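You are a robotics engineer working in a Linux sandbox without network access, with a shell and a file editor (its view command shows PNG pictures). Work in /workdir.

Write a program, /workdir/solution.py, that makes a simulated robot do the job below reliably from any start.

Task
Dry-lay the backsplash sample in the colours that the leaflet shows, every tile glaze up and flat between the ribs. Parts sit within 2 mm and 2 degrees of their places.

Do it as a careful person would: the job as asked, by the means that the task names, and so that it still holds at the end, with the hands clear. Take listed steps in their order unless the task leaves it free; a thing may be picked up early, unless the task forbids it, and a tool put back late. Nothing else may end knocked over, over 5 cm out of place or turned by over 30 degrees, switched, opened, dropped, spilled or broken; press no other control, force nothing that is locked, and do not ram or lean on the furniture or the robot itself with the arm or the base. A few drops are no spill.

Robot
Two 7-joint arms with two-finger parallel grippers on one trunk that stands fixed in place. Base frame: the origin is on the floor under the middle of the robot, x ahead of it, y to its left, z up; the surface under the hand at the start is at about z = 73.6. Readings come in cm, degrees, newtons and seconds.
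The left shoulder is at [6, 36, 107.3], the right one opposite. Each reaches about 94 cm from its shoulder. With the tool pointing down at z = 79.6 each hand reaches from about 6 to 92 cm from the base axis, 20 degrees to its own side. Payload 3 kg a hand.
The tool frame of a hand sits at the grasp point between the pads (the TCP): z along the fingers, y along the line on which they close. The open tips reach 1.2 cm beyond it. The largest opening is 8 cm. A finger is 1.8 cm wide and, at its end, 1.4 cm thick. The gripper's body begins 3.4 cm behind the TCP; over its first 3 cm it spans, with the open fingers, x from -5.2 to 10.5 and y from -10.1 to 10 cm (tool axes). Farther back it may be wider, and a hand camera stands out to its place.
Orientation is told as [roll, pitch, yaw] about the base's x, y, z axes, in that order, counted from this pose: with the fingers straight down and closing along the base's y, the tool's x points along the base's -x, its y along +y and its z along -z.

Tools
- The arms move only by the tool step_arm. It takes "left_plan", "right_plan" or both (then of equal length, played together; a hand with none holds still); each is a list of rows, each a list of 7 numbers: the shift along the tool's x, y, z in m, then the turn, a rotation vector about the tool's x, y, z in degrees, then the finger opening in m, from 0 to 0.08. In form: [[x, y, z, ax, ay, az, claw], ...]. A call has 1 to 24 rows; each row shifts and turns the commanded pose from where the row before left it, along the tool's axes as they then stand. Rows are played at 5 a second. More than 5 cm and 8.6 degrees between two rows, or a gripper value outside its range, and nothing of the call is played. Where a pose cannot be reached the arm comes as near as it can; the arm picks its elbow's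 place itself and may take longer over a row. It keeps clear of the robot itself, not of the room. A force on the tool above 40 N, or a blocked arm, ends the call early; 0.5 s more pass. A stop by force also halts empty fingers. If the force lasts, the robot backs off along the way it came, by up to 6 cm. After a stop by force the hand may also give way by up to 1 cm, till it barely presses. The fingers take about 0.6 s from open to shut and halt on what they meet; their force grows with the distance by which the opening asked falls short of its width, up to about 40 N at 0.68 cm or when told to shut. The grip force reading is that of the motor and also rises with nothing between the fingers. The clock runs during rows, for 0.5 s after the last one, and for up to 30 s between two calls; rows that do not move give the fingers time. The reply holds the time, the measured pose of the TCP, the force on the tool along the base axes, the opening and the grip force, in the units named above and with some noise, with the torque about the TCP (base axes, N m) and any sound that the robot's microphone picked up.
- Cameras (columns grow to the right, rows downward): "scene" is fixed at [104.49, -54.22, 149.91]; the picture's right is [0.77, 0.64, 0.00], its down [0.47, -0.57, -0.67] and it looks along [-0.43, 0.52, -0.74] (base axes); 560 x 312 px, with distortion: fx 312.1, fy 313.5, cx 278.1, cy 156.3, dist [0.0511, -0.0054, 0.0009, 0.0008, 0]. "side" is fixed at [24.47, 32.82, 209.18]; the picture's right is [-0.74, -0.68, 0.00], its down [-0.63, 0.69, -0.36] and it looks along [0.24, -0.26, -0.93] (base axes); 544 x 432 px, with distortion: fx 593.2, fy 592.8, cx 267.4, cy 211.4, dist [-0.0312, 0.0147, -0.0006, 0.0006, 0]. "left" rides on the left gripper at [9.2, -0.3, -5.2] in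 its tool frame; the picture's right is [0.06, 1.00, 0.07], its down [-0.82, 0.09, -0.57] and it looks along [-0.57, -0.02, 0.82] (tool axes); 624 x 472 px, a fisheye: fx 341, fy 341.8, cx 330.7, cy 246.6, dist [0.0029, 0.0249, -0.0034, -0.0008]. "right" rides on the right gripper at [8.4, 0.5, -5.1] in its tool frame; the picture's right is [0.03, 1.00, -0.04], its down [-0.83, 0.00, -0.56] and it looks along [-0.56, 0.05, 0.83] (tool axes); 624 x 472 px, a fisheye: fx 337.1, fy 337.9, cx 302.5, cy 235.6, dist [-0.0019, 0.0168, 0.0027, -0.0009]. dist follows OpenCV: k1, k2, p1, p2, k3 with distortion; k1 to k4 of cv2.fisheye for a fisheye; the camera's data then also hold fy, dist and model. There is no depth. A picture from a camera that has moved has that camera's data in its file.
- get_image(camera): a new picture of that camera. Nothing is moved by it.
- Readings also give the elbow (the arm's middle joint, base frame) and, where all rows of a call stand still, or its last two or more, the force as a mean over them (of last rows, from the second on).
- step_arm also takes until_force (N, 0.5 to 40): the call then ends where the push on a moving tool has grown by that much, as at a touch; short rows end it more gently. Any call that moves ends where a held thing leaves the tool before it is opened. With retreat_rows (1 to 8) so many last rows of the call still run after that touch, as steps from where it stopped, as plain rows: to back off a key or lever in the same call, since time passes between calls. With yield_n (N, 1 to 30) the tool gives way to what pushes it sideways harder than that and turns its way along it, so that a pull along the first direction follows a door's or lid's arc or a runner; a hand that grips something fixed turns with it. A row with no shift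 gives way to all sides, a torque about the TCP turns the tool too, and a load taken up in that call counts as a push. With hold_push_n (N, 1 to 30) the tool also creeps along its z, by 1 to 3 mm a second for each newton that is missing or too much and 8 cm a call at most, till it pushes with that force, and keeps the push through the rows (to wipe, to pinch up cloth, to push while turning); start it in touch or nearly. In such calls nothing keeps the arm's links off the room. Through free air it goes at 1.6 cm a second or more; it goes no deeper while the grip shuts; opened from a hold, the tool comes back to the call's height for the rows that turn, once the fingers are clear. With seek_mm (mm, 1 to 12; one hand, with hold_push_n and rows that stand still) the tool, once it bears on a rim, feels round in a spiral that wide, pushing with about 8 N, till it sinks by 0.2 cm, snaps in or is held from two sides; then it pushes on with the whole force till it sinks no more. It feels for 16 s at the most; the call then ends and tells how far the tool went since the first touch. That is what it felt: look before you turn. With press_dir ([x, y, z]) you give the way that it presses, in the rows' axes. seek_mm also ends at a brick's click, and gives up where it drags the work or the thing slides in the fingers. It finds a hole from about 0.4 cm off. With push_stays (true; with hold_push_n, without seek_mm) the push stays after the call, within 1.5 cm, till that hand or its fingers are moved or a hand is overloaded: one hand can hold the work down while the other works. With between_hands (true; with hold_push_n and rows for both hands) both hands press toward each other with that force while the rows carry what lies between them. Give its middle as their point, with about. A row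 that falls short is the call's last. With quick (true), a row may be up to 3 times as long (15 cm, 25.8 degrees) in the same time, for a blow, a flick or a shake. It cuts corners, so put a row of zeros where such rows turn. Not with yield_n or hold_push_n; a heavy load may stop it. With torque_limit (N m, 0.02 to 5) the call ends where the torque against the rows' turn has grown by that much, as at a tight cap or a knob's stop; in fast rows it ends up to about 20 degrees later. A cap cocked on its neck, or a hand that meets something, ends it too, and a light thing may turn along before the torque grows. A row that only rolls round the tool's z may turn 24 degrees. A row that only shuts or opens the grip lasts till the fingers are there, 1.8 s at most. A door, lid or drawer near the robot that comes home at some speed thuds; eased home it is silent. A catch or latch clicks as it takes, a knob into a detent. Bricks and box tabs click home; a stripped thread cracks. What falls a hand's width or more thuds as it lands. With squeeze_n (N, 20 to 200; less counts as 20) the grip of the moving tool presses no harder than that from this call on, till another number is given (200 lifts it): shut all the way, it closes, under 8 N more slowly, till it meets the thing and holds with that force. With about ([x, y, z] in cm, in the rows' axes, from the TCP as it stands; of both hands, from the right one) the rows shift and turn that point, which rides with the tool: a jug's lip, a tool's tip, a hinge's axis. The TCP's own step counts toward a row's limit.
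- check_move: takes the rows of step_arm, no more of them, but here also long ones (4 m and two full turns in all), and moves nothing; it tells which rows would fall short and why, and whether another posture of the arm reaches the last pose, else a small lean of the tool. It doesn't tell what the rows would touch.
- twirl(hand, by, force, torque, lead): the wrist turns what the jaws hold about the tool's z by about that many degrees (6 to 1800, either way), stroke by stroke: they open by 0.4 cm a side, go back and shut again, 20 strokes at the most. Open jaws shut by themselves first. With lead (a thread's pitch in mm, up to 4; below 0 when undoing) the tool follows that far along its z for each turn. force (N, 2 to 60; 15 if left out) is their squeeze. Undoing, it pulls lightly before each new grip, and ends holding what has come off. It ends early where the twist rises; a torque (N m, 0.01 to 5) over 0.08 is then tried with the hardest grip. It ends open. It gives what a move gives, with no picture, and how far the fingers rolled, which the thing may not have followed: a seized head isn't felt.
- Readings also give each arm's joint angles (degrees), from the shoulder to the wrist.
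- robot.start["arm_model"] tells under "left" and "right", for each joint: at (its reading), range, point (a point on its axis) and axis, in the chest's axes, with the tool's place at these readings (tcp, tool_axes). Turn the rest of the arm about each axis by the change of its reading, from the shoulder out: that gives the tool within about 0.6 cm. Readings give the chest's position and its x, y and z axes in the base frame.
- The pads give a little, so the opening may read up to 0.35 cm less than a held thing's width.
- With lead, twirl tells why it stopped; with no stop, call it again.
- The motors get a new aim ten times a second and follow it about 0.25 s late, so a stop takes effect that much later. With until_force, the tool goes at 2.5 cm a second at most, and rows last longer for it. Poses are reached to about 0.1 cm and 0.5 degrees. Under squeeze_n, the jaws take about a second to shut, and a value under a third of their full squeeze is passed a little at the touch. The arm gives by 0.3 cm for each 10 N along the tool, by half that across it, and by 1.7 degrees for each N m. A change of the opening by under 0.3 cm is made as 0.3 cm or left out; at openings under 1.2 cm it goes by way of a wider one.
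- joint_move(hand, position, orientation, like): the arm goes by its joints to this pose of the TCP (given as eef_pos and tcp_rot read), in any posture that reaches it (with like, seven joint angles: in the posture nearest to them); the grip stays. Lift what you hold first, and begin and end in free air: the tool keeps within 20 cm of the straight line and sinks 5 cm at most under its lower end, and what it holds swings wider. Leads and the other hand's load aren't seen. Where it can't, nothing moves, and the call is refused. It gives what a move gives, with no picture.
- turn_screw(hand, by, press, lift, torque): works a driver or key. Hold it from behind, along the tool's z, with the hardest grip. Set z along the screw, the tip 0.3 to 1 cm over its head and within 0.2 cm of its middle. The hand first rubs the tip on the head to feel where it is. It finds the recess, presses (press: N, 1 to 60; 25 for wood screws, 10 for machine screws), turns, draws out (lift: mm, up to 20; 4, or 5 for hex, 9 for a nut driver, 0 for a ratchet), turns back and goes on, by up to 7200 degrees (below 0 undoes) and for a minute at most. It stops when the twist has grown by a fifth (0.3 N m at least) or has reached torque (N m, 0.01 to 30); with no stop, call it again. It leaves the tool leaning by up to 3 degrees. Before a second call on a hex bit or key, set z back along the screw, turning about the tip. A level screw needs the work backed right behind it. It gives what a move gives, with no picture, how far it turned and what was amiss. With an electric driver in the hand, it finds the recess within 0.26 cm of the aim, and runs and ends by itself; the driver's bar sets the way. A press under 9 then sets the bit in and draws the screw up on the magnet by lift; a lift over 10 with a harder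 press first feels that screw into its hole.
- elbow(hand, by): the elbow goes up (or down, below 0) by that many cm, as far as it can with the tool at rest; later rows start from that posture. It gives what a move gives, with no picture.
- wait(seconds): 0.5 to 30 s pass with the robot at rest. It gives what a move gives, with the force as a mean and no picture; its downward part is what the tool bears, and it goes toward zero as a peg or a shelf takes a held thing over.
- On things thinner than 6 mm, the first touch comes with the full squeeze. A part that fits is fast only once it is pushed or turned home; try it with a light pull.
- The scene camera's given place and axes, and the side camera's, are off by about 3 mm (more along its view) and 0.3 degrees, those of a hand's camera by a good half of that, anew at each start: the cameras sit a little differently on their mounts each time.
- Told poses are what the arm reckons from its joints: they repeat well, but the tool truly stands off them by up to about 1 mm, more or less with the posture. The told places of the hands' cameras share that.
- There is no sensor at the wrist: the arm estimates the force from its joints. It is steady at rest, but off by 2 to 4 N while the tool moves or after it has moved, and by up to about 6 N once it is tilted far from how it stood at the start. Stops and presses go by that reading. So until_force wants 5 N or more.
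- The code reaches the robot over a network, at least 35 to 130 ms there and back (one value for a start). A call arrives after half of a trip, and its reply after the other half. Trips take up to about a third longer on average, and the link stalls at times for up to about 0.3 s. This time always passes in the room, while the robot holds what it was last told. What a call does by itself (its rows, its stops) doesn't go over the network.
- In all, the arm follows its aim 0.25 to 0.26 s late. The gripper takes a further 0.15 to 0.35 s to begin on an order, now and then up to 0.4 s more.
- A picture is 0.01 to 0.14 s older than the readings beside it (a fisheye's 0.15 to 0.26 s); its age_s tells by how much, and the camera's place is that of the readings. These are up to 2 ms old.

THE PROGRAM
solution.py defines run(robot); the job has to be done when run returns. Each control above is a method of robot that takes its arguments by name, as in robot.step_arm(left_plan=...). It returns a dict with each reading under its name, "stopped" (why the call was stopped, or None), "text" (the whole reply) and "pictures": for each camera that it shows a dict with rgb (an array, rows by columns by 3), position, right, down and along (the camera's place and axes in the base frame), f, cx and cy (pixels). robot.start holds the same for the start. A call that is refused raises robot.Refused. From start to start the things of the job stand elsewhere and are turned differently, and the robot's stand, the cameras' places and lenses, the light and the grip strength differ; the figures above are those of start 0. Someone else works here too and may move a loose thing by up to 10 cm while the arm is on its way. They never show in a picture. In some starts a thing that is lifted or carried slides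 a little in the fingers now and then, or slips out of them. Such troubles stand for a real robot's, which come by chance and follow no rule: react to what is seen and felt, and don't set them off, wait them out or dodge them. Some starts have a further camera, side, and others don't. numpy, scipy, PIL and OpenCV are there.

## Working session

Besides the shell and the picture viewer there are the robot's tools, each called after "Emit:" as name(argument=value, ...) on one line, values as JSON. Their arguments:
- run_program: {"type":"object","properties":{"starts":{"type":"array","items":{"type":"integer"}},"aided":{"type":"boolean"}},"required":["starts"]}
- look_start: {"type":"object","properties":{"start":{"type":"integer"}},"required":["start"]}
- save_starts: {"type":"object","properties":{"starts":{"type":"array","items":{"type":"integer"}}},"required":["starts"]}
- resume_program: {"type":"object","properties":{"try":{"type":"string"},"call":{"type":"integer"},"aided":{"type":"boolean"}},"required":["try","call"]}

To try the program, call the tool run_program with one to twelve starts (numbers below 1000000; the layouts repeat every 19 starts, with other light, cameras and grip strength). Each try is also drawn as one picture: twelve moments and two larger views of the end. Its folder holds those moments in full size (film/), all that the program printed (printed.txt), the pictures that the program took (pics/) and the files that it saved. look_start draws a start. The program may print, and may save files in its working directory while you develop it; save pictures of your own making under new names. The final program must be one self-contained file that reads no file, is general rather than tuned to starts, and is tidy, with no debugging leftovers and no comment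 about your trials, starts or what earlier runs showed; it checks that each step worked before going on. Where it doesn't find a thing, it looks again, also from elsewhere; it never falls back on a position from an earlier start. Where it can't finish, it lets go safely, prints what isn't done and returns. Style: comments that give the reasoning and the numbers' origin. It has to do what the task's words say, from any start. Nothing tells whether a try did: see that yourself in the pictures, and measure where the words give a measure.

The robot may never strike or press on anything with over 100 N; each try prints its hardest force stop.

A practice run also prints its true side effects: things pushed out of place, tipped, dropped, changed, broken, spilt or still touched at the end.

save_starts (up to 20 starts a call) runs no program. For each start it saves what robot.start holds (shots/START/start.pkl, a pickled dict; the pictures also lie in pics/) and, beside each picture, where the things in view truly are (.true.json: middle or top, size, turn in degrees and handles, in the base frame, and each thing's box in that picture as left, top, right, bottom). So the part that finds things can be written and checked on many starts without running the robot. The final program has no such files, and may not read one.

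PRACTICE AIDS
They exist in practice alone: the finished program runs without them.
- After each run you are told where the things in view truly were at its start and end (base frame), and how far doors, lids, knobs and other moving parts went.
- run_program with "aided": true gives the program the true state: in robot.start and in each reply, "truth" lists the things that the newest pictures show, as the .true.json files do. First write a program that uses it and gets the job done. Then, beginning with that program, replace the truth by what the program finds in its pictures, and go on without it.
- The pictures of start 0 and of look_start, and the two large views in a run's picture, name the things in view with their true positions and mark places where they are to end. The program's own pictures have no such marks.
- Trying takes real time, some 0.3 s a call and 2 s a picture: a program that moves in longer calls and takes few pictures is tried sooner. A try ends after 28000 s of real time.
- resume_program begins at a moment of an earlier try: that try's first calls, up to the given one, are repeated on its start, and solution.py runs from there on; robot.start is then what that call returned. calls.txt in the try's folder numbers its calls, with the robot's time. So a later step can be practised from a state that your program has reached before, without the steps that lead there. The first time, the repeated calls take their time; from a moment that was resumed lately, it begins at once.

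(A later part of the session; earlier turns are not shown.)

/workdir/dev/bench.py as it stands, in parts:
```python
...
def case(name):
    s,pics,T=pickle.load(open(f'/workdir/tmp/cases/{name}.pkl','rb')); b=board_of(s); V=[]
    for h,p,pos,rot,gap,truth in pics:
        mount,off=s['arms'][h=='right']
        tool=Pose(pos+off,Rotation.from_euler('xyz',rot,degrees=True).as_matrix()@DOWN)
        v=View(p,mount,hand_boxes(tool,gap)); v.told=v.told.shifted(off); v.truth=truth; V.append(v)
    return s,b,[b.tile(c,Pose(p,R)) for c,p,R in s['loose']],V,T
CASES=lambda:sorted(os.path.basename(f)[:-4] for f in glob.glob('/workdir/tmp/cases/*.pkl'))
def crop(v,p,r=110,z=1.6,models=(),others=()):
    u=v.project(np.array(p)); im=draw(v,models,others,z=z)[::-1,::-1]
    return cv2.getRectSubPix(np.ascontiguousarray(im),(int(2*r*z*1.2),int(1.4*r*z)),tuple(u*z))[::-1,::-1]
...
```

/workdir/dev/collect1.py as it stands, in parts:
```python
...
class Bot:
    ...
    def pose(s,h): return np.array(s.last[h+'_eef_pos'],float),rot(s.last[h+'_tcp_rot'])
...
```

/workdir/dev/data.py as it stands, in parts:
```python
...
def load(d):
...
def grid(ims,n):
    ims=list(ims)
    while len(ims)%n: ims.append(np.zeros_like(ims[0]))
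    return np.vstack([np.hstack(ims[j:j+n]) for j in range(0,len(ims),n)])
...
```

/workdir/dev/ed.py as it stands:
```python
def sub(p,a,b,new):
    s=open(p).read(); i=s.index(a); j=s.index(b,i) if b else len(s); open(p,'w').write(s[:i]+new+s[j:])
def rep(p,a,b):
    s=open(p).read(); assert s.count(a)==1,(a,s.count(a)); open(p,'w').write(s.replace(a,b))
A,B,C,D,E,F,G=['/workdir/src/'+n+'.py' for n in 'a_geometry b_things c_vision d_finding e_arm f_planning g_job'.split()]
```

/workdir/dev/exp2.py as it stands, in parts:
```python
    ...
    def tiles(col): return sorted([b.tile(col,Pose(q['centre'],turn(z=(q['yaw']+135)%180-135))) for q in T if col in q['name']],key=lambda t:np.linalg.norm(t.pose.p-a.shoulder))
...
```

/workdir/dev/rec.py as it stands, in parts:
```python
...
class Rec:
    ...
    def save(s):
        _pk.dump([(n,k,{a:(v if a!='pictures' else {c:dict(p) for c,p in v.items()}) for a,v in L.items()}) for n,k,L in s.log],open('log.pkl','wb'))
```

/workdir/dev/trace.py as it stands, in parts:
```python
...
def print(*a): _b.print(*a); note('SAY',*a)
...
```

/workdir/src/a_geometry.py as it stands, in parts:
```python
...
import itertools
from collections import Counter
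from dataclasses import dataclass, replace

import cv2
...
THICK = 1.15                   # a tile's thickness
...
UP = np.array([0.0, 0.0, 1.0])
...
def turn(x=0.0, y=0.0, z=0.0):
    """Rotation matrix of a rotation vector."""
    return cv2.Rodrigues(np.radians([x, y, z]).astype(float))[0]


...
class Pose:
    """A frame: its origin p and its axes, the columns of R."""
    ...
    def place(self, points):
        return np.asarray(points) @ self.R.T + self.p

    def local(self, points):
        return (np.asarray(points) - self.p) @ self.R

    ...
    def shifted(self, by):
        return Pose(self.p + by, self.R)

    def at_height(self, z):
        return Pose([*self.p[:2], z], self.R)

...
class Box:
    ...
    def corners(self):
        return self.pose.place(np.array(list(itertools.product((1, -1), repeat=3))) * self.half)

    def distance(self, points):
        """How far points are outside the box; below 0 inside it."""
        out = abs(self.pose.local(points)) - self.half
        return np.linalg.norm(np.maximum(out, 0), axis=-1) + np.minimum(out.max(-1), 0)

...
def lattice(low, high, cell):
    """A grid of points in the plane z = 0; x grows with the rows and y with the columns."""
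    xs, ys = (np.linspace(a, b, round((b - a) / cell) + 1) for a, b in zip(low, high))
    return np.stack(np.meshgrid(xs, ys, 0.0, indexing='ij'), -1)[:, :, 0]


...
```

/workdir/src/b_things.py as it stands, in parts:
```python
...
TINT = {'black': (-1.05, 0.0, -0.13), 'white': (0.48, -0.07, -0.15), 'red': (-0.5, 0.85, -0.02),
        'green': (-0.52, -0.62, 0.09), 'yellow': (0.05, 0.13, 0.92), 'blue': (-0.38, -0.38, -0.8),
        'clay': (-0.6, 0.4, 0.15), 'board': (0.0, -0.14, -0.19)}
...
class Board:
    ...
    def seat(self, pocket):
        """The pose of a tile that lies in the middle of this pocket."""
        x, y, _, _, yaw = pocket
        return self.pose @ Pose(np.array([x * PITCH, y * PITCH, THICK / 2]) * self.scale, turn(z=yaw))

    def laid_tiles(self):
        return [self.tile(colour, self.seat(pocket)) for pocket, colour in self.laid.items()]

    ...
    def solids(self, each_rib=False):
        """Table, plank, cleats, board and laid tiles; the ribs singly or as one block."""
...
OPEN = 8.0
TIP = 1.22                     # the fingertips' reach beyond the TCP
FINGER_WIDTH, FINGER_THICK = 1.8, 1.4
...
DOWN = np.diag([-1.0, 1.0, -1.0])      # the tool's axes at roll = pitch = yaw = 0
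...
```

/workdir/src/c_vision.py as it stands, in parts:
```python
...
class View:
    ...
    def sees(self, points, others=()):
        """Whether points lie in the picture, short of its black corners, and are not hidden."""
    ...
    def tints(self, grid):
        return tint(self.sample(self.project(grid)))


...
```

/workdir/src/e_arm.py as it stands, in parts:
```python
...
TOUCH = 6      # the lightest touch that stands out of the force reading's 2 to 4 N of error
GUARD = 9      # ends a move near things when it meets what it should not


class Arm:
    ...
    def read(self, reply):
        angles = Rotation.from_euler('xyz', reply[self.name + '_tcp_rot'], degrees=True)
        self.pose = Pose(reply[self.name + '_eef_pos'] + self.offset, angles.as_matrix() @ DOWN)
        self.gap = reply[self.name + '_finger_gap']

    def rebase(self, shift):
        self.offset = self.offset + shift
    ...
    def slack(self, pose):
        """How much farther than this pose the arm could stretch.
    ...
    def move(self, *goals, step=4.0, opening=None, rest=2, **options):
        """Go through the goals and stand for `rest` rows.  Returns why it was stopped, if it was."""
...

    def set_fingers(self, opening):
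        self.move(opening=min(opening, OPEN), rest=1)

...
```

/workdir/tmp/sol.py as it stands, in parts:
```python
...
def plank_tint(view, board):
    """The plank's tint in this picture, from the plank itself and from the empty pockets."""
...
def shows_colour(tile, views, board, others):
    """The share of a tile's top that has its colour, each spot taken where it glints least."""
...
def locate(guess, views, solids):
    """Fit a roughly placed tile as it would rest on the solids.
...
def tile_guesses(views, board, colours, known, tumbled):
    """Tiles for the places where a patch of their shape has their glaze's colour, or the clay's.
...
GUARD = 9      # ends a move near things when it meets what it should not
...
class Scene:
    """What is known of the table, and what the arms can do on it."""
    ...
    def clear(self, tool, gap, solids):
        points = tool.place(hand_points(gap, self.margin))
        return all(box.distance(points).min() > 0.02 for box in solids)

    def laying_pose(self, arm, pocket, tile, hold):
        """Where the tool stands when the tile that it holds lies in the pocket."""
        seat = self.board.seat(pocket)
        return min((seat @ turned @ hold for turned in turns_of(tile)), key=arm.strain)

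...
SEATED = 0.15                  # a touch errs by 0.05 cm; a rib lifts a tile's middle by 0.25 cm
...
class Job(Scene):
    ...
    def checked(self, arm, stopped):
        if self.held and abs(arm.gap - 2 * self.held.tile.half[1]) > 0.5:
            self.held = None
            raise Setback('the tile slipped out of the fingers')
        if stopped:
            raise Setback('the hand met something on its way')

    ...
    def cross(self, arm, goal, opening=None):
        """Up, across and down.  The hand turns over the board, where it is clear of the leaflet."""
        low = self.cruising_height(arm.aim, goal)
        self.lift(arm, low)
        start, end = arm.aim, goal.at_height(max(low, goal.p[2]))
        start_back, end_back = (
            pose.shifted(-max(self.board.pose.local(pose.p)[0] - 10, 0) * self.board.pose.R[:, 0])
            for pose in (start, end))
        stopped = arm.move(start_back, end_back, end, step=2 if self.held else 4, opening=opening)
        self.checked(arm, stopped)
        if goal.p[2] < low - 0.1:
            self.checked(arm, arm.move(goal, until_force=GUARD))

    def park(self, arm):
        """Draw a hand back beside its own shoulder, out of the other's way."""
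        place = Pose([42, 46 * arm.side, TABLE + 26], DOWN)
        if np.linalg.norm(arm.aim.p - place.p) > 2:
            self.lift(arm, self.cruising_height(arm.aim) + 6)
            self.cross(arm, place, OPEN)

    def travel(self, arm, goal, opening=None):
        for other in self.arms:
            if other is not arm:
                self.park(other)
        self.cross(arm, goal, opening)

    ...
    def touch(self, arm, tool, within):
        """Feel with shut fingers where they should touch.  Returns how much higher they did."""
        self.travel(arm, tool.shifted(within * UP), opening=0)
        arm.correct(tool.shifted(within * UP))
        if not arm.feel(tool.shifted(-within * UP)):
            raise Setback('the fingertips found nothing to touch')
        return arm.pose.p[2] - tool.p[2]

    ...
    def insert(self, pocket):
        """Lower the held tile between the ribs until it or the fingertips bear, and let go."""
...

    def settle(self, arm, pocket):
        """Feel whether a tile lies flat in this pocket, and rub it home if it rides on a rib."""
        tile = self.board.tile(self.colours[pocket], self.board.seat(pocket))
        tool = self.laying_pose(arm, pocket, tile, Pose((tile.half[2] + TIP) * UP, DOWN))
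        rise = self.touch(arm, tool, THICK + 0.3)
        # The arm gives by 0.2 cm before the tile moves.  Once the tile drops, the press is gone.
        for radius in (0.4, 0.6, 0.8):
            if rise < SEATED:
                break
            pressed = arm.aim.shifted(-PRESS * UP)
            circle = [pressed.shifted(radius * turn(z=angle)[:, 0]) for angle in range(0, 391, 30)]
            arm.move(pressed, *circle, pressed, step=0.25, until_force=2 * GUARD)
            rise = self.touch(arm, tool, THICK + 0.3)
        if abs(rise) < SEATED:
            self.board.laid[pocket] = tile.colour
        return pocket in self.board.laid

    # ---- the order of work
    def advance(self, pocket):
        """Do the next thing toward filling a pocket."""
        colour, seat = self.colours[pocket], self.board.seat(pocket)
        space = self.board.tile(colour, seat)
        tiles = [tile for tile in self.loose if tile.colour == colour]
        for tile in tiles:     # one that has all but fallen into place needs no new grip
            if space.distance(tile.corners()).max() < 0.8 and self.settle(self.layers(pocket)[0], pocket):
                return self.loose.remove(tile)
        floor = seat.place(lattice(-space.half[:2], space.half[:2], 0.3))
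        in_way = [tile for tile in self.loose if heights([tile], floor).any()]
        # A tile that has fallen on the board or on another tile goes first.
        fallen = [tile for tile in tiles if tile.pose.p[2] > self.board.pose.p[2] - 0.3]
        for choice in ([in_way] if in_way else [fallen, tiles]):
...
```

```bash
cd /workdir && cat dev/data.py dev/base.py | head -80; python - <<'E'
import pickle,numpy as np
for d in ['009_start1','009_start3','010_start14']:
    L=pickle.load(open(f'runs/{d}/log.pkl','rb'))
    print(d)
    for h in ('left','right'):
        print(h,[int(r[h+'_joint angles'][2]) for n,k,r in L[::max(1,len(L)//45)] if h+'_joint angles' in r])
    if '14' in d:
        for i in range(1117,1127):
            n,k,r=L[i]
            if n=='step_arm': print(i,r['right_joint angles'],r['right_eef_pos'],r['stopped'], r['text'][:0])
        print(L[1121][2]['text'][:1500])
    del L
E
```

```text
import sys,pickle,glob,types,os
import numpy as np, cv2
np.set_printoptions(precision=2,suppress=True,linewidth=200)
src=''.join(open(f).read() for f in sorted(glob.glob('/workdir/src/[a-z]_*.py')))
open('/workdir/tmp/sol.py','w').write(src); sys.path.insert(0,'/workdir/tmp')
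import sol as S
from sol import *
def save(n,im): cv2.imwrite('/workdir/tmp/'+n,np.ascontiguousarray(im[...,::-1]) if im.ndim==3 else im)
def load(d):
    L=pickle.load(open(f'/workdir/runs/{d}/log.pkl','rb')); out=[]; M={'left':np.zeros(6),'right':np.zeros(6)}
    for t,r in L:
        if 'time_s' in r: last=r
        if t=='start': continue
        for h,p in r['pictures'].items():
            if h not in M: continue
            tool=Pose(last[h+'_eef_pos'],Rotation.from_euler('xyz',last[h+'_tcp_rot'],degrees=True).as_matrix()@DOWN)
            v=View(p,M[h],hand_boxes(tool,last[h+'_finger_gap'])); v.tag=t; v.h=h; v.tool=tool; v.gap=last[h+'_finger_gap']; v.truth=r['truth']; out.append(v)
    touch=[r for t,r in L if t=='touch']
    return out,M,{h:r[h+'_eef_pos'][2]-TIP for h,r in zip(M,touch)}
def draw(v,models,others=(),z=2):
    im=cv2.resize(v.rgb.astype(np.uint8),None,fx=z,fy=z,interpolation=cv2.INTER_CUBIC)
    for m in models:
        k=Marks(v,m,others,0.1)
        for p,n,o,s in zip(k.pixels,k.normals,k.offsets,k.strength):
            good=((abs(o)<1.5)&(s>.15)).any(); t=np.array([-n[1],n[0]])*2.5
            cv2.line(im,tuple(np.int32(((p-t+.5)*z-.5)*16)),tuple(np.int32(((p+t+.5)*z-.5)*16)),(0,255,255) if good else (255,0,255),1,cv2.LINE_AA,4)
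    return im[::-1,::-1]
def grid(ims,n):
    ims=list(ims)
    while len(ims)%n: ims.append(np.zeros_like(ims[0]))
    return np.vstack([np.hstack(ims[j:j+n]) for j in range(0,len(ims),n)])
def calibrated(d,verbose=False):
    V,M,floor=load(d)
    B=[q for v in V for q in v.truth if 'ribbed' in q['name']][0]
    out={}
    for h in M:
        b0=Board(Pose([B['centre'][0]+.2,B['centre'][1]-.2,floor[h]],turn(z=B['yaw']+91)),B['size'][0]/31.3*1.01,{})
        vs=[v for v in V if v.h==h and v.tag in('cal',)]
        b,sup=calibrate(b0,vs); out[h]=b
        if verbose:
            print(d,h,'sup %.2f'%sup,b.pose.p-[*B['centre'][:2],B['foot_top_z'][1]-.5],'yaw %.2f'%(b.pose.yaw-B['yaw']-90),'tilt %.2f'%b.pose.tilt,'size %.2f'%(b.scale*31.3),B['size'][0],M[h])
            if verbose>1:
              for v in vs:
                f=fit(b,[v],(),[.2,.2,.2,.3,.3,.3],.2); e=b.pose.inverse()@f.model.pose
                print('    ',e.p*10,turn_vector(e.R),'%.2f'%f.support,f.count)
    return V,out
import numpy as np, pickle, time
from scipy.spatial.transform import Rotation as Rot
R0=np.diag([-1.,1.,-1.])
def rot(rpy): return Rot.from_euler('xyz',rpy,degrees=True).as_matrix()@R0
class Bot:
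    def __init__(s,robot):
        s.r=robot; s.last=robot.start; s.log=[('start',robot.start)]
        s.gap={h:min(8.0,robot.start[h+'_finger_gap']) for h in('left','right')}
    def pose(s,h): return np.array(s.last[h+'_eef_pos'],float),rot(s.last[h+'_tcp_rot'])
    def rows(s,h,p,R,gap,step=4.0,turn=8.0):
        p0,Ra=s.pose(h)
        rv=Rot.from_matrix(Ra.T@R).as_rotvec(degrees=True)
        n=int(max(1,np.ceil(np.linalg.norm(p-p0)/step),np.ceil(np.linalg.norm(rv)/turn)))
        out=[]
        for i in range(n):
            Ri=Ra@Rot.from_rotvec(rv*i/n,degrees=True).as_matrix()
            out.append([*(Ri.T@(p-p0)/n/100),*(rv/n),gap/100])
        return out
    def go(s,h,p,rpy=None,gap=None,tag='',step=4.0,settle=1,**kw):
        if gap is not None: s.gap[h]=gap
        R=s.pose(h)[1] if rpy is None else rot(rpy)
        rows=s.rows(h,np.array(p,float),R,s.gap[h],step)+[[0]*6+[s.gap[h]/100]]*settle
        rows=[[float(v) for v in r] for r in rows]
        for i in range(0,len(rows),24):
            t=time.time()
            s.last=s.r.step_arm(**{h+'_plan':rows[i:i+24]},**kw)
        L=s.last
        print(tag,h,np.round(p,2),rpy,'->',L['time_s'],L[h+'_eef_pos'],L[h+'_tcp_rot'],'F',L[h+'_ft_force'],'gap',L[h+'_finger_gap'],L[h+'_finger_force'],L['stopped'],list(L['pictures']),round(time.time()-t,1))
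        s.log.append((tag,L))
        return L
    def img(s,c,tag=''):
        t=time.time()
        L=s.r.get_image(camera=c); s.log.append((tag,L)); print('img',c,tag,round(time.time()-t,1)); return L
    def save(s,n='log.pkl'):
009_start1
left [3, -9, -9, 24, 13, 13, 13, 26, 13, 13, 13, 13, 13, 13, 13, 32, 32, 32, 31, 15, 14, 1, 1, 8, 12, -5, -5, 16, 17, -3, -3, -3, -3, -3, 4, 23, 23, 17, 22, 10, 10, 10]
right [4, 7, -15, -15, 0, 14, 14, -3, 9, 15, 2, 0, 16, 13, -1, -1, -1, -1, -1, -1, -1, 9, 24, 6, 6, 11, 6, -22, -22, -22, -4, 11, 11, -2, -23, -23, -23, -23, -23, -7, -5, -3]
009_start3
left [0, 5, -5, 13, 11, 10, 11, 13, 11, 2, 17, 13, -3, -2, -4, 5, 12, 11, -4, -4, -5, 13, 7, 7, 7, 7, 7, 7, 7, 7, 8, 21, 26, 29, 26, 25, 27, 27, 29]
right [4, -17, 6, -13, -14, -14, -14, -14, -14, -14, -14, -14, -14, -14, -14, -14, -14, -14, -14, -14, -14, -14, 7, 22, 22, 3, 5, 2, 20, 4, -16, -16, -16, -16, -16, -16, 3, 5, -16]
010_start14
left [5, -9, -8, 26, 0, 0, 1, 2, 9, 27, 8, 13, 14, -6, 0, 0, -1, 5, 10, 10, 22, 23, 28, 31, 20, 43, 29, 21, 15]
right [4, 24, 18, -19, 10, -7, -1, -45, -27, -46, -22, -15, -49, -57, -111, -119, -83, -105, -103, -67, -38, -31, -127, -38, -46, -54, -59, -24, -20]
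1117 [152.8, -59.6, -126.0, 96.8, -57.9, 55.6, 55.1] [68.91, -15.63, 80.47] None 
1118 [163.7, -94.4, -92.2, 81.8, -94.0, 87.1, 75.8] [65.45, 2.67, 81.48] None 
1120 [163.7, -95.5, -91.0, 81.9, -95.3, 88.1, 75.8] [65.42, 2.71, 81.48] None 
1121 [163.7, -98.7, -87.9, 82.1, -98.9, 90.8, 75.7] [65.3, 2.8, 81.4] None 
1122 [163.7, -98.7, -87.9, 82.1, -98.9, 90.7, 75.7] [65.31, 2.8, 81.41] None 
1123 [163.7, -98.7, -87.9, 82.1, -98.9, 90.7, 75.7] [65.31, 2.8, 81.41] None 
1124 [163.7, -98.7, -87.9, 82.1, -98.9, 90.7, 75.7] [65.31, 2.8, 81.41] None 
1125 [163.7, -98.7, -87.9, 82.1, -98.9, 90.7, 75.7] [65.31, 2.8, 81.4] None 
1126 [163.7, -98.5, -87.8, 82.1, -98.7, 90.9, 76.0] [65.32, 2.79, 81.66] None 
time_s: 2354.0
left_eef_pos: [41.94, 45.91, 99.68]
left_tcp_rot: [0.1, 0.0, 0.0]
left_ft_force: [0.2, 1.7, -1.1]
left_wrist_torque: [-0.1, -0.1, -0.11]
left_finger_gap: 8.0
left_finger_force: 0.0
left_joint angles: [-43.1, -28.0, 28.5, 155.7, 16.8, 50.6, -28.3]
left_elbow: [2.5, 27.29, 138.61]
right_eef_pos: [65.3, 2.8, 81.4]
right_tcp_rot: [0.1, 0.0, -10.1]
right_ft_force: [0.0, 0.1, -0.4]
right_wrist_torque: [-0.09, 0.0, 0.0]
right_finger_gap: 5.06
right_finger_force: 0.1
right_joint angles: [163.7, -98.7, -87.9, 82.1, -98.9, 90.8, 75.7]
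right_elbow: [38.3, -36.8, 102.81]
right hand out of reach, approached as far as the arm can: row 1 (row 1: joint 1, 2 at its end (1 is at the shoulder); short by 3.2 cm and 1.0 degrees)
right joints allow a turn about the tool's z of: [40.0, -280.0]
chest position: [0.0, 0.0, 107.3]
chest axes: [[1.0, 0.0, -0.0001], [0.0, 1.0, 0.0], [0.0001, 0.0, 1.0]]
```

```bash
cd /workdir/dev && python - <<'E'
from ed import *
rep(E,'''GUARD = 9      # ends a move near things when it meets what it should not
''','''GUARD = 9      # ends a move near things when it meets what it should not
UPRIGHT = [0, 0, 0, 120, 0, 60, 0]     # joint angles with the elbow straight over the arm
''')
rep(E,'''        self.gap = reply[self.name + '_finger_gap']
''','''        self.gap = reply[self.name + '_finger_gap']
        self.wound_up = abs(reply[self.name + '_joint angles'][2]) > 40
''')
rep(E,'''    def set_fingers(self, opening):''','''    def unwind(self):
        """Put the elbow back up.

        It wanders each time the hand passes near the shoulder, which changes
        the tool's error and in the end runs a joint to its stop.
        """
        angles = Rotation.from_matrix(self.pose.R @ DOWN).as_euler('xyz', degrees=True)
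        with suppress(self.robot.Refused):
            self.read(self.robot.joint_move(hand=self.name, position=(self.pose.p - self.offset).tolist(),
                                            orientation=angles.tolist(), like=UPRIGHT))
            self.aim = self.pose

    def set_fingers(self, opening):''')
rep(A,'''from collections import Counter
''','''from collections import Counter
from contextlib import suppress
''')
rep(G,'''            self.cross(arm, place, OPEN)

''','''            self.cross(arm, place, OPEN)
            arm.unwind()

''')
rep(G,'''            if other is not arm:
''','''            if other is not arm or (arm.wound_up and not self.held):
''')
rep(G,'''        """Up, across and down.  The hand turns over the board, where it is clear of the leaflet."""''',
'''        """Up, across and down.

        The hand crosses and turns well inside the board's far edge: there it is
        clear of the leaflet, and a tile that slips has no edge to tumble over.
        """''')
rep(G,"self.board.pose.local(pose.p)[0] - 10, 0)","self.board.pose.local(pose.p)[0] - 7, 0)")
sub(G,"    def settle(self, arm, pocket):","    # ---- the order of work",'''    def settle(self, arm, pocket):
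        """Feel whether a tile lies flat in this pocket, and nudge it home if it rides on a rib."""
        tile = self.board.tile(self.colours[pocket], self.board.seat(pocket))
        tool = self.laying_pose(arm, pocket, tile, Pose((tile.half[2] + TIP) * UP, DOWN))
        rise = self.touch(arm, tool, THICK + 0.3)
        for past in (0.0, 0.1, 0.2):
            if rise > SEATED * 2 / 3:
                self.nudge(arm, tile, tool, past)
                rise = self.touch(arm, tool, THICK + 0.3)
        if abs(rise) < SEATED:
            self.board.laid[pocket] = tile.colour
        return pocket in self.board.laid

    def nudge(self, arm, tile, tool, past):
        """Push in from all round with the shut fingers, `past` where the tile's edges belong.

        The fingertips go 0.2 cm over the laid tiles.  So they never bear on
        anything, meet only an edge that a rib has raised, and lose it as it drops.
        """
        x, y, _ = tile.half + [FINGER_WIDTH / 2, FINGER_THICK, 0] - past
        corner = tile.half[0] - 1
        pushes = [((end * corner, side * y), (0, side)) for side in (1, -1) for end in (side, -side)]
        for edge, outward in pushes + [((end * x, 0), (end, 0)) for end in (1, -1)]:
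            goal = (tool @ Pose([*edge, 0])).shifted(0.2 * UP)
            start = goal @ Pose([*outward, 0])
            if arm.slack(start) > 0.2 and self.clear(start, 0, self.fixtures):
                self.checked(arm, arm.move(arm.aim.at_height(start.p[2] + 1.5), start.shifted(1.5 * UP), step=2))
                arm.move(start, goal, step=0.2, until_force=TOUCH)

''')
E
grep -n "joint_move\|aim" ../src/e_arm.py | head -20; cat t_plan.py
```

```text
21:        self.aim, self.opening = self.pose, min(self.gap, OPEN)
31:        self.pose, self.aim = self.pose.shifted(shift), self.aim.shifted(shift)
73:        poses = [self.aim]
78:            change = self.aim.inverse() @ pose
80:            self.aim = self.aim.nudged(row)
86:                self.aim = self.pose
92:        if reply['stopped'] or np.linalg.norm(self.aim.p - self.pose.p) > 1:
93:            self.aim = self.pose
102:            self.aim = self.pose
113:            self.read(self.robot.joint_move(hand=self.name, position=(self.pose.p - self.offset).tolist(),
115:            self.aim = self.pose
import sys,time; sys.path.insert(0,'/workdir/dev')
from cache import *
WANT={(u,w):c for c,u,w in OLD}
class Rb: start=pickle.load(open('/workdir/shots/0/start.pkl','rb'))
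arms=[Arm(Rb,h) for h in('left','right')]
for st in eval(sys.argv[1]):
    b,T=layout(st); t0=time.time()
    sheet=b.pose@Pose([22.2,0,-2.35],turn(y=-60))
    sc=Scene(arms); sc.board=b; sc.fixtures=[span_box(sheet,(0,-21,-3),(33,25,0))]; sc.loose=[resting(t,b.solids(),.5) for t in T]; out=[]
    for pk in POCKETS:
        col=WANT[pk[:2]]; s=col[0]+':'
        for _ in range(5):
            kind,a=sc.plan([t for t in sc.loose if t.colour==col],pk)
            if kind=='lay':
                g=a[0]; sc.loose.remove(g.tile); b.laid[pk]=col; o=np.hypot(*g.hold.p[:2]); s+=g.arm.name[0]+('%.1f'%o if o>.1 else ''); break
            if kind=='fetch': g,pl=a; r=g.hold.R[2]; s+='F%s(%.1f,r%d,p%d)'%(g.arm.name[0],np.hypot(*(g.hold@Pose(TIP*UP)).p[:2]),round(np.degrees(np.arcsin(r[1]))),round(np.degrees(np.arcsin(r[0])))); g.tile.pose=pl
            elif kind=='slide': arm,t,tool,sh=a; t.pose=t.pose.shifted(sh); s+='S(%.0f,%.0f°)'%(np.linalg.norm(sh),tool.tilt)
            else: s+='!!!!!'; break
        out.append(s)
    print(st,' '.join(out),'t%.0f'%(time.time()-t0),flush=True)
```

```bash
cd /workdir/dev && python - <<'E'
from ed import *
rep(G,"arm.move(start, goal, step=0.2, until_force=TOUCH)","arm.move(start, goal, step=0.2, until_force=GUARD)")
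E
cat > t_scores.py <<'E'
import sys,time; sys.path.insert(0,'/workdir/dev')
from bench import *
part=int(sys.argv[1]); R=[]
for n in CASES()[part::2]:
    s,b,loose,V,T=case(n); V=V[:2]; sc=Scene([]); sc.board=b; sc.loose=loose
    kept=[t for t in loose if not any(v.sees(t.corners()).all() for v in V) or shows_colour(t,V,b,sc.solids(but=t))>.25]
    need=Counter(c for p,c in s['colours'].items() if p not in b.laid)-Counter(t.colour for t in kept)
    for tu in(False,True):
        for g in tile_guesses(V,b,need,kept,tu) if need else ():
            f=locate(g,V,b.solids(True)+kept); t=f.model
            if f.support<.55 or not all(o.distance(t.pose.p)>.2 for o in b.laid_tiles()+kept): continue
            sh=shows_colour(t,V,b,b.laid_tiles()+kept)
            e=min([np.linalg.norm(t.pose.p-q['centre']) for v in V for q in v.truth if t.colour in q['name'] and abs(q['tilt']-{'glaze':0,'side':90,'back':180}[t.face])<45]+[99])
            R.append((n,t.colour,t.face,e,f.support,f.count,sh,t.pose.tilt,b.pose.local(t.pose.p)))
pickle.dump(R,open(f'/workdir/tmp/scores{part}.pkl','wb'))
E
export OMP_NUM_THREADS=1 OPENBLAS_NUM_THREADS=1; python t_scores.py 0 & sleep 3; python t_scores.py 1; wait; python - <<'E'
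import pickle,numpy as np
np.set_printoptions(precision=1,suppress=True)
R=sum((pickle.load(open(f'/workdir/tmp/scores{i}.pkl','rb')) for i in(0,1)),[])
print(len(R))
for r in sorted(R,key=lambda r:(r[3]>.3,-r[4])):
    if (r[3]<=.3 and (r[4]<.87 or r[6]<.9 or r[2]!='glaze')) or (r[3]>.3 and r[6]>.7 and r[4]>.62): print(r[0],r[1],r[2],'e%.1f sup %.2f n %d sh %.2f t%.0f'%r[3:8],r[8])
E
```

```text
582
010_start0_0130 black side e0.1 sup 1.00 n 84 sh 1.00 t0 [14.5 14.5 -0.1]
010_start14_0939 black back e0.1 sup 1.00 n 75 sh 1.00 t0 [ 15.9 -12.7  -0.6]
010_start14_0939 black back e0.1 sup 1.00 n 75 sh 1.00 t0 [ 15.9 -12.7  -0.6]
010_start0_0076 black side e0.1 sup 1.00 n 81 sh 1.00 t0 [14.4 14.4 -0.1]
010_start14_1243 black back e0.1 sup 1.00 n 50 sh 1.00 t0 [ 16.  -12.6  -0.6]
010_start14_1243 black back e0.1 sup 1.00 n 50 sh 1.00 t0 [ 16.  -12.6  -0.6]
010_start14_0069 black back e0.1 sup 0.99 n 78 sh 1.00 t0 [ 15.9 -12.7  -0.6]
010_start14_0859 black back e0.1 sup 0.99 n 73 sh 1.00 t0 [ 15.9 -12.7  -0.6]
010_start14_0859 black back e0.1 sup 0.99 n 73 sh 1.00 t0 [ 15.9 -12.7  -0.6]
009_start1_0483 green glaze e0.1 sup 0.99 n 90 sh 0.89 t24 [ -4.3 -17.2   0.2]
010_start14_1051 black back e0.1 sup 0.99 n 53 sh 1.00 t0 [ 15.9 -12.6  -0.6]
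010_start14_1051 black back e0.1 sup 0.99 n 50 sh 1.00 t0 [ 15.9 -12.6  -0.6]
010_start14_0779 black back e0.1 sup 0.98 n 63 sh 1.00 t0 [ 16.  -12.6  -0.6]
010_start14_1313 black back e0.1 sup 0.98 n 68 sh 1.00 t0 [ 15.9 -12.8  -0.6]
010_start14_1313 black back e0.1 sup 0.98 n 68 sh 1.00 t0 [ 15.9 -12.8  -0.6]
010_start14_0988 black back e0.1 sup 0.97 n 73 sh 1.00 t0 [ 15.9 -12.7  -0.7]
010_start14_0779 black back e0.1 sup 0.97 n 63 sh 1.00 t0 [ 16.  -12.6  -0.6]
010_start14_1174 black back e0.2 sup 0.97 n 40 sh 1.00 t0 [ 15.8 -12.6  -0.6]
010_start14_1174 black back e0.2 sup 0.97 n 39 sh 1.00 t0 [ 15.7 -12.6  -0.6]
010_start14_0471 black back e0.1 sup 0.97 n 46 sh 1.00 t0 [ 15.9 -12.8  -0.6]
010_start14_0471 black back e0.1 sup 0.97 n 46 sh 1.00 t0 [ 15.9 -12.8  -0.6]
010_start14_0988 black back e0.1 sup 0.97 n 73 sh 1.00 t0 [ 15.9 -12.7  -0.7]
010_start14_0546 black back e0.1 sup 0.96 n 69 sh 1.00 t0 [ 15.9 -12.7  -0.7]
010_start14_0546 black back e0.1 sup 0.96 n 69 sh 1.00 t0 [ 15.9 -12.7  -0.7]
010_start14_0701 black back e0.1 sup 0.95 n 42 sh 1.00 t0 [ 15.9 -12.8  -0.6]
010_start14_0701 black back e0.1 sup 0.95 n 42 sh 1.00 t0 [ 15.9 -12.8  -0.6]
010_start14_1360 black back e0.1 sup 0.95 n 51 sh 1.00 t0 [ 15.9 -12.7  -0.6]
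010_start14_0616 black back e0.1 sup 0.94 n 42 sh 1.00 t0 [ 15.9 -12.8  -0.6]
010_start14_0616 black back e0.1 sup 0.93 n 42 sh 1.00 t0 [ 15.9 -12.8  -0.6]
010_start14_0153 black back e0.1 sup 0.92 n 44 sh 1.00 t0 [ 15.9 -12.6  -0.6]
010_start17_0697 red glaze e0.2 sup 0.91 n 111 sh 0.30 t0 [ 7.5 25.9 -0.6]
010_start14_0153 black back e0.1 sup 0.91 n 46 sh 1.00 t0 [ 15.9 -12.6  -0.6]
010_start0_0218 black side e0.2 sup 0.88 n 84 sh 1.00 t0 [14.6 14.5 -0.1]
009_start1_0140 black glaze e0.1 sup 0.87 n 84 sh 0.65 t0 [-15.8   6.4  -1.7]
010_start10_0433 black glaze e0.2 sup 0.87 n 78 sh 1.00 t0 [-0.9 -1.8  1.1]
010_start10_0726 green glaze e0.2 sup 0.85 n 69 sh 1.00 t13 [ 0.3 -0.8  1.6]
010_start17_0513 green glaze e0.2 sup 0.85 n 77 sh 1.00 t0 [0.4 1.4 1.8]
010_start17_0133 black glaze e0.1 sup 0.84 n 78 sh 1.00 t0 [ 7.7 -5.8  1.1]
010_start0_0130 black side e0.1 sup 0.83 n 84 sh 1.00 t0 [14.5 14.5 -0.1]
010_start0_0076 black side e0.1 sup 0.83 n 81 sh 1.00 t0 [14.4 14.4 -0.1]
010_start14_0153 black glaze e0.2 sup 0.79 n 75 sh 1.00 t4 [-4.1  9.5  0.9]
010_start14_1360 red glaze e0.1 sup 0.73 n 72 sh 0.25 t0 [ 16.8 -29.3  -0.6]
010_start0_0218 black side e0.2 sup 0.71 n 84 sh 1.00 t0 [14.6 14.5 -0.1]
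009_start1_0162 black glaze e0.2 sup 0.70 n 67 sh 1.00 t18 [ 6.8 -9.3  1.2]
010_start14_1125 black back e0.3 sup 0.67 n 10 sh 1.00 t0 [ 15.9 -12.5  -0.6]
010_start10_0948 red glaze e0.1 sup 0.63 n 120 sh 1.00 t15 [-0.5 16.9  1.2]
010_start17_0371 red glaze e0.2 sup 0.58 n 40 sh 0.23 t0 [ 16.4 -28.   -0.6]
010_start17_0566 white side e99.0 sup 0.93 n 21 sh 0.96 t60 [14.6 24.6  1. ]
010_start14_0471 black side e99.0 sup 0.91 n 23 sh 0.87 t48 [ 13.3 -31.   -0.2]
010_start14_0779 blue side e99.0 sup 0.89 n 10 sh 0.75 t0 [ -1.6 -49.1  -0. ]
010_start14_0859 black side e99.0 sup 0.88 n 17 sh 0.96 t0 [  5.  -51.8  -1.3]
010_start14_0153 black back e12.1 sup 0.86 n 67 sh 0.84 t25 [  4.4 -16.2   0.4]
009_start1_0140 black side e99.0 sup 0.85 n 38 sh 0.89 t45 [-8.5 24.7  0.1]
010_start0_0076 black side e39.0 sup 0.84 n 21 sh 0.75 t42 [ 13.5 -24.5   0.4]
010_start17_0371 red back e99.0 sup 0.83 n 96 sh 0.84 t0 [16.9 28.8 -0.6]
010_start17_0251 red back e99.0 sup 0.83 n 96 sh 0.88 t0 [16.9 28.9 -0.6]
010_start17_0697 red back e99.0 sup 0.83 n 111 sh 0.70 t0 [ 7.5 25.9 -0.6]
009_start1_0162 black side e99.0 sup 0.83 n 30 sh 0.98 t6 [ 6.  16.5  0.3]
009_start1_0140 green side e99.0 sup 0.83 n 17 sh 0.98 t0 [  1.4 -50.7   0. ]
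010_start17_0566 white side e99.0 sup 0.81 n 31 sh 0.78 t43 [15.4 24.8  2. ]
010_start17_0609 red back e99.0 sup 0.80 n 52 sh 0.94 t0 [16.9 29.  -0.6]
010_start17_0069 black side e99.0 sup 0.80 n 34 sh 0.96 t53 [ 13.3 -12.5   0.3]
010_start14_0859 black side e99.0 sup 0.80 n 33 sh 1.00 t0 [ -5.3 -48.3  -1.3]
010_start14_0779 black side e99.0 sup 0.80 n 28 sh 1.00 t0 [ -2.5 -47.7  -1.3]
010_start0_0076 black side e23.9 sup 0.79 n 62 sh 0.78 t0 [12.8 -9.4 -0.1]
010_start14_0546 black side e99.0 sup 0.79 n 30 sh 1.00 t0 [ -4.9 -48.9  -1.3]
010_start14_0859 black side e99.0 sup 0.78 n 28 sh 0.98 t0 [  5.3 -51.4  -1.3]
010_start17_0069 black side e99.0 sup 0.78 n 34 sh 0.95 t53 [ 13.3 -12.5   0.3]
010_start14_0859 black side e99.0 sup 0.77 n 30 sh 1.00 t0 [ -5.2 -48.9  -1.3]
010_start0_0076 black side e23.8 sup 0.77 n 58 sh 0.96 t0 [12.7 -9.3 -0.1]
010_start14_1125 white back e99.0 sup 0.77 n 14 sh 0.86 t11 [ 14.7 -12.4   0.3]
009_start1_0140 black side e99.0 sup 0.76 n 38 sh 0.86 t0 [-8.2 24.2 -0.1]
010_start14_0859 blue side e99.0 sup 0.76 n 21 sh 0.81 t0 [ -0.  -48.2  -0. ]
010_start14_1125 white glaze e1.9 sup 0.76 n 35 sh 0.88 t0 [ 6.  21.2  0.6]
009_start1_0140 black side e99.0 sup 0.75 n 47 sh 0.85 t0 [ -2.8 -47.8  -1.3]
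010_start14_0939 black side e99.0 sup 0.75 n 42 sh 0.96 t0 [  4.6 -51.4  -1.3]
010_start0_0076 black side e39.5 sup 0.75 n 19 sh 0.78 t30 [ 13.2 -25.    0.4]
010_start14_1174 black side e99.0 sup 0.74 n 51 sh 0.78 t0 [ 15.5 -14.8  -0.1]
010_start17_0657 white side e99.0 sup 0.74 n 55 sh 0.89 t46 [14.6 25.   1.2]
009_start1_0140 green side e99.0 sup 0.74 n 43 sh 0.95 t0 [ -5.3 -49.2   0. ]
010_start14_0779 black side e99.0 sup 0.74 n 26 sh 1.00 t0 [ -1.3 -50.2  -1.3]
010_start14_0779 black side e99.0 sup 0.73 n 28 sh 1.00 t0 [ -2.5 -47.7  -1.3]
010_start17_0414 white glaze e2.2 sup 0.73 n 64 sh 0.84 t0 [  6.3 -26.5   0.5]
010_start14_0616 white glaze e2.1 sup 0.73 n 62 sh 0.91 t0 [  5.8 -19.4   0.5]
010_start14_0859 blue side e99.0 sup 0.73 n 14 sh 1.00 t0 [ -4.2 -50.   -0. ]
009_start1_0369 blue side e99.0 sup 0.73 n 22 sh 0.85 t0 [ -7.8 -49.3  -0. ]
010_start17_0657 white side e99.0 sup 0.73 n 57 sh 1.00 t0 [17.  25.6  2.3]
009_start1_0140 black side e99.0 sup 0.73 n 46 sh 0.83 t0 [ -2.8 -47.7  -1.3]
010_start14_1051 green glaze e1.2 sup 0.73 n 91 sh 0.77 t0 [-5.6 10.   1.7]
010_start14_0939 green side e99.0 sup 0.72 n 28 sh 0.72 t0 [  1.7 -50.5   0. ]
010_start17_0333 white glaze e2.2 sup 0.72 n 41 sh 0.83 t0 [  6.5 -19.2   0.5]
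010_start10_0948 red glaze e21.4 sup 0.72 n 25 sh 0.78 t0 [ 29.1 -11.7  -1.8]
009_start1_0140 green side e99.0 sup 0.71 n 36 sh 0.99 t0 [  1.5 -50.5   0. ]
009_start1_0140 green side e99.0 sup 0.71 n 26 sh 0.81 t0 [ -9.2 -54.4  -0. ]
010_start10_0475 white glaze e2.3 sup 0.70 n 40 sh 0.86 t0 [  5.2 -25.1   0.5]
010_start14_0701 black side e99.0 sup 0.70 n 39 sh 1.00 t0 [ 15.  -10.8  -0.1]
010_start10_0475 white glaze e1.9 sup 0.70 n 50 sh 0.83 t0 [  4.6 -19.1   0.5]
010_start10_0117 black side e99.0 sup 0.70 n 28 sh 0.88 t66 [-12.9  -1.9  -0.3]
009_start1_0383 blue back e99.0 sup 0.69 n 18 sh 0.85 t0 [  3.5 -52.2  -1.8]
010_start10_1003 red glaze e1.3 sup 0.69 n 89 sh 0.80 t0 [-8.9  6.9  1.7]
010_start17_0069 red side e99.0 sup 0.69 n 91 sh 0.90 t0 [16.2 28.1 -0.1]
010_start14_0546 green back e99.0 sup 0.69 n 44 sh 0.91 t0 [ 14.6 -12.8  -0.7]
010_start14_0939 black side e99.0 sup 0.69 n 39 sh 0.95 t0 [  7.9 -55.8  -1.3]
010_start14_0939 green back e99.0 sup 0.68 n 48 sh 0.90 t0 [ 14.6 -12.8  -0.6]
010_start10_0830 green glaze e1.4 sup 0.68 n 69 sh 0.88 t0 [-5.5 10.6  1.7]
010_start14_1125 black back e8.6 sup 0.68 n 35 sh 0.93 t5 [ 9.5 -7.4  1.5]
010_start14_0779 black back e39.7 sup 0.68 n 34 sh 0.96 t0 [ -1.4 -48.4  -1.8]
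010_start14_1051 black side e99.0 sup 0.68 n 46 sh 1.00 t0 [ 13.8 -11.6  -0.1]
010_start14_0859 blue side e99.0 sup 0.67 n 21 sh 0.89 t0 [ -1.2 -48.8  -0. ]
010_start14_1174 black side e99.0 sup 0.67 n 51 sh 0.80 t0 [ 15.4 -14.9  -0.1]
010_start14_0701 black side e99.0 sup 0.67 n 39 sh 0.83 t0 [ 15.3 -12.9  -0.1]
010_start14_1174 black side e99.0 sup 0.67 n 35 sh 0.99 t0 [ 14.8 -10.3  -0.1]
010_start14_0546 green side e99.0 sup 0.67 n 28 sh 0.82 t0 [  1.7 -51.    0. ]
010_start14_1174 white glaze e2.0 sup 0.67 n 74 sh 0.79 t0 [ 5.9 21.3  0.6]
010_start0_0130 black side e1.6 sup 0.67 n 84 sh 0.93 t20 [13.1 14.8  0.8]
010_start14_0701 green glaze e1.3 sup 0.67 n 83 sh 0.86 t0 [4.4 5.3 1.7]
010_start17_0202 red back e99.0 sup 0.67 n 120 sh 0.85 t0 [16.9 29.  -0.6]
010_start14_0939 green side e99.0 sup 0.67 n 41 sh 0.98 t0 [ -2.7 -48.6   0. ]
010_start17_0069 red back e99.0 sup 0.66 n 96 sh 0.89 t0 [16.9 29.  -0.6]
010_start17_0513 green glaze e1.8 sup 0.66 n 92 sh 0.91 t0 [ 7.1 27.9  0.5]
010_start0_0218 black back e99.0 sup 0.66 n 50 sh 0.89 t0 [15.6 25.9  0.6]
009_start1_0369 blue side e99.0 sup 0.66 n 33 sh 0.97 t0 [  3.9 -50.6   0. ]
010_start10_0061 black side e99.0 sup 0.66 n 14 sh 0.91 t32 [-12.4  10.3   0.2]
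010_start0_0130 black side e39.9 sup 0.66 n 45 sh 0.97 t42 [ 13.6 -25.4   0.5]
010_start14_1125 green back e99.0 sup 0.65 n 14 sh 0.97 t12 [ 13.6 -12.6   0.4]
010_start14_0471 black side e99.0 sup 0.65 n 19 sh 0.88 t47 [ 13.  -32.4  -0.2]
009_start1_0369 blue side e99.0 sup 0.65 n 29 sh 0.90 t0 [  3.1 -52.2  -0. ]
010_start14_0859 blue back e99.0 sup 0.64 n 32 sh 0.90 t0 [ 14.3 -10.3  -0.6]
010_start14_0616 black side e99.0 sup 0.64 n 39 sh 0.82 t0 [ 15.4 -12.8  -0.1]
010_start14_0616 black side e99.0 sup 0.64 n 39 sh 0.82 t0 [ 15.4 -12.8  -0.1]
010_start14_1174 white back e99.0 sup 0.64 n 28 sh 0.84 t0 [ 14.5 -12.4  -0.6]
010_start14_0471 black side e99.0 sup 0.64 n 28 sh 0.72 t49 [  6.3 -26.7   0.2]
010_start14_1243 green side e99.0 sup 0.64 n 46 sh 0.98 t0 [ -5.9 -49.4   0. ]
010_start14_1125 green glaze e1.9 sup 0.64 n 57 sh 0.94 t0 [3.7 5.4 1.8]
010_start14_0546 black back e41.3 sup 0.64 n 40 sh 0.97 t0 [ -4.4 -48.7  -1.8]
010_start14_0779 black side e99.0 sup 0.64 n 30 sh 0.83 t0 [  3.2 -53.   -1.3]
009_start1_0140 black back e99.0 sup 0.64 n 57 sh 0.84 t0 [ -4.2 -49.   -1.8]
010_start17_0371 green glaze e1.5 sup 0.63 n 44 sh 0.94 t0 [ 6.8 29.4  0.5]
010_start17_0069 black side e99.0 sup 0.63 n 60 sh 0.92 t0 [16.2 29.6 -0.1]
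009_start1_0483 green glaze e1.3 sup 0.63 n 61 sh 0.90 t0 [ 1.9 -2.8  1.7]
010_start14_0939 black side e99.0 sup 0.63 n 47 sh 0.90 t49 [ 14.2 -26.6   0.2]
010_start10_0117 black side e99.0 sup 0.63 n 53 sh 0.91 t0 [12.3 -9.4 -0.1]
010_start14_0153 black side e99.0 sup 0.62 n 39 sh 0.88 t0 [ 15.3 -12.8  -0.1]
010_start14_0153 black side e99.0 sup 0.62 n 39 sh 0.88 t0 [ 15.3 -12.8  -0.1]
010_start10_0893 white glaze e1.6 sup 0.62 n 46 sh 0.80 t0 [ 1.9 11.8  1.7]
010_start14_0546 black side e99.0 sup 0.62 n 29 sh 1.00 t0 [ -6.1 -48.4  -1.3]
010_start17_0251 red side e99.0 sup 0.62 n 89 sh 0.82 t0 [15.1 29.3 -0.1]
```

```bash
cd /workdir/dev && cat > /workdir/tmp/t1.py <<'E'
import sys,time; sys.path.insert(0,'/workdir/dev')
from bench import *
ims=[]
def chroma(t,v,b):
    g=t.pose.place(lattice(0.4-t.half[:2],t.half[:2]-0.4,0.6)+t.half[2]*UP); s=v.sees(g)
    if s.mean()<.6: return None
    x=np.median((v.tints(g)-plank_tint(v,b))[s],0); c=x[1:]-TINT['white'][1:]
    return x[0],np.linalg.norm(c),np.degrees(np.arctan2(c[1],c[0]))
out={'red':[],'clay':[]}
for n in CASES():
    s,b,loose,V,T=case(n)
    for v in V:
        for q in v.truth:
            if not q['name'].endswith('tile'): continue
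            c=q['name'].split()[0]
            if c=='red' and q['tilt']<3: t=[t for t in loose+b.laid_tiles() if np.linalg.norm(t.pose.p-q['centre'])<.4]; k='red'
            elif q['tilt']>170: t=[b.tile(c,Pose(q['centre'],turn(z=q['yaw'])))]; k='clay'
            elif abs(q['tilt']-90)<3: t=[b.tile(c,Pose(q['centre'],turn(z=q['yaw'])),'side')]; k='clay'
            else: continue
            r=t and chroma(t[0],v,b)
            if r: out[k].append((n[:11],*r))
for k in out:
    for run in sorted({o[0] for o in out[k]}):
        a=np.array([o[1:] for o in out[k] if o[0]==run]); print(k,run,len(a),'light',np.percentile(a[:,0],[0,50,100]),'str',np.percentile(a[:,1],[0,10,50,100]),'hue',np.percentile(a[:,2],[0,10,50,90,100]))
for n,p in (('010_start17_0697',[7.5,25.9,-.6]),('010_start14_1360',[16.8,-29.3,-.6]),('010_start17_0371',[16.4,-28,-.6]),('010_start17_0371',[16.9,28.8,-.6]),('010_start14_0069',[15.9,-12.7,-.6])):
    s,b,loose,V,T=case(n)
    for v in V[:2]: ims.append(crop(v,b.pose.place(p),r=70,z=1.6))
save('a.png',grid(ims,4))
E
python /workdir/tmp/t1.py
```

```text
red 009_start1_ 9 light [-0.34 -0.24  0.66] str [0.15 0.21 0.54 0.73] hue [-19.19  -8.81   4.85  10.68  10.92]
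red 009_start3_ 8 light [-0.46  0.07  0.66] str [0.16 0.22 0.41 0.84] hue [-20.6  -14.17  18.62  21.5   21.82]
red 010_start0_ 18 light [-0.4  -0.25  0.35] str [0.25 0.3  0.68 0.87] hue [ 6.27  8.33 10.94 20.57 22.22]
red 010_start10 33 light [-0.5  -0.28  0.61] str [0.15 0.22 0.66 0.85] hue [-10.02  -3.37   6.18  14.24  15.06]
red 010_start14 64 light [-0.49 -0.2   0.58] str [0.16 0.28 0.72 0.99] hue [-23.5   -6.96   8.91  17.67  21.07]
red 010_start17 31 light [-0.41 -0.25  0.81] str [0.14 0.19 0.71 0.93] hue [-13.01  -6.07  21.46  23.28  24.26]
clay 010_start0_ 11 light [-0.13 -0.05 -0.02] str [0.38 0.38 0.4  0.47] hue [36.94 37.57 38.07 42.89 44.41]
clay 010_start14 44 light [-0.17 -0.1   0.03] str [0.45 0.46 0.48 0.51] hue [33.85 34.2  35.13 40.59 41.34]
```

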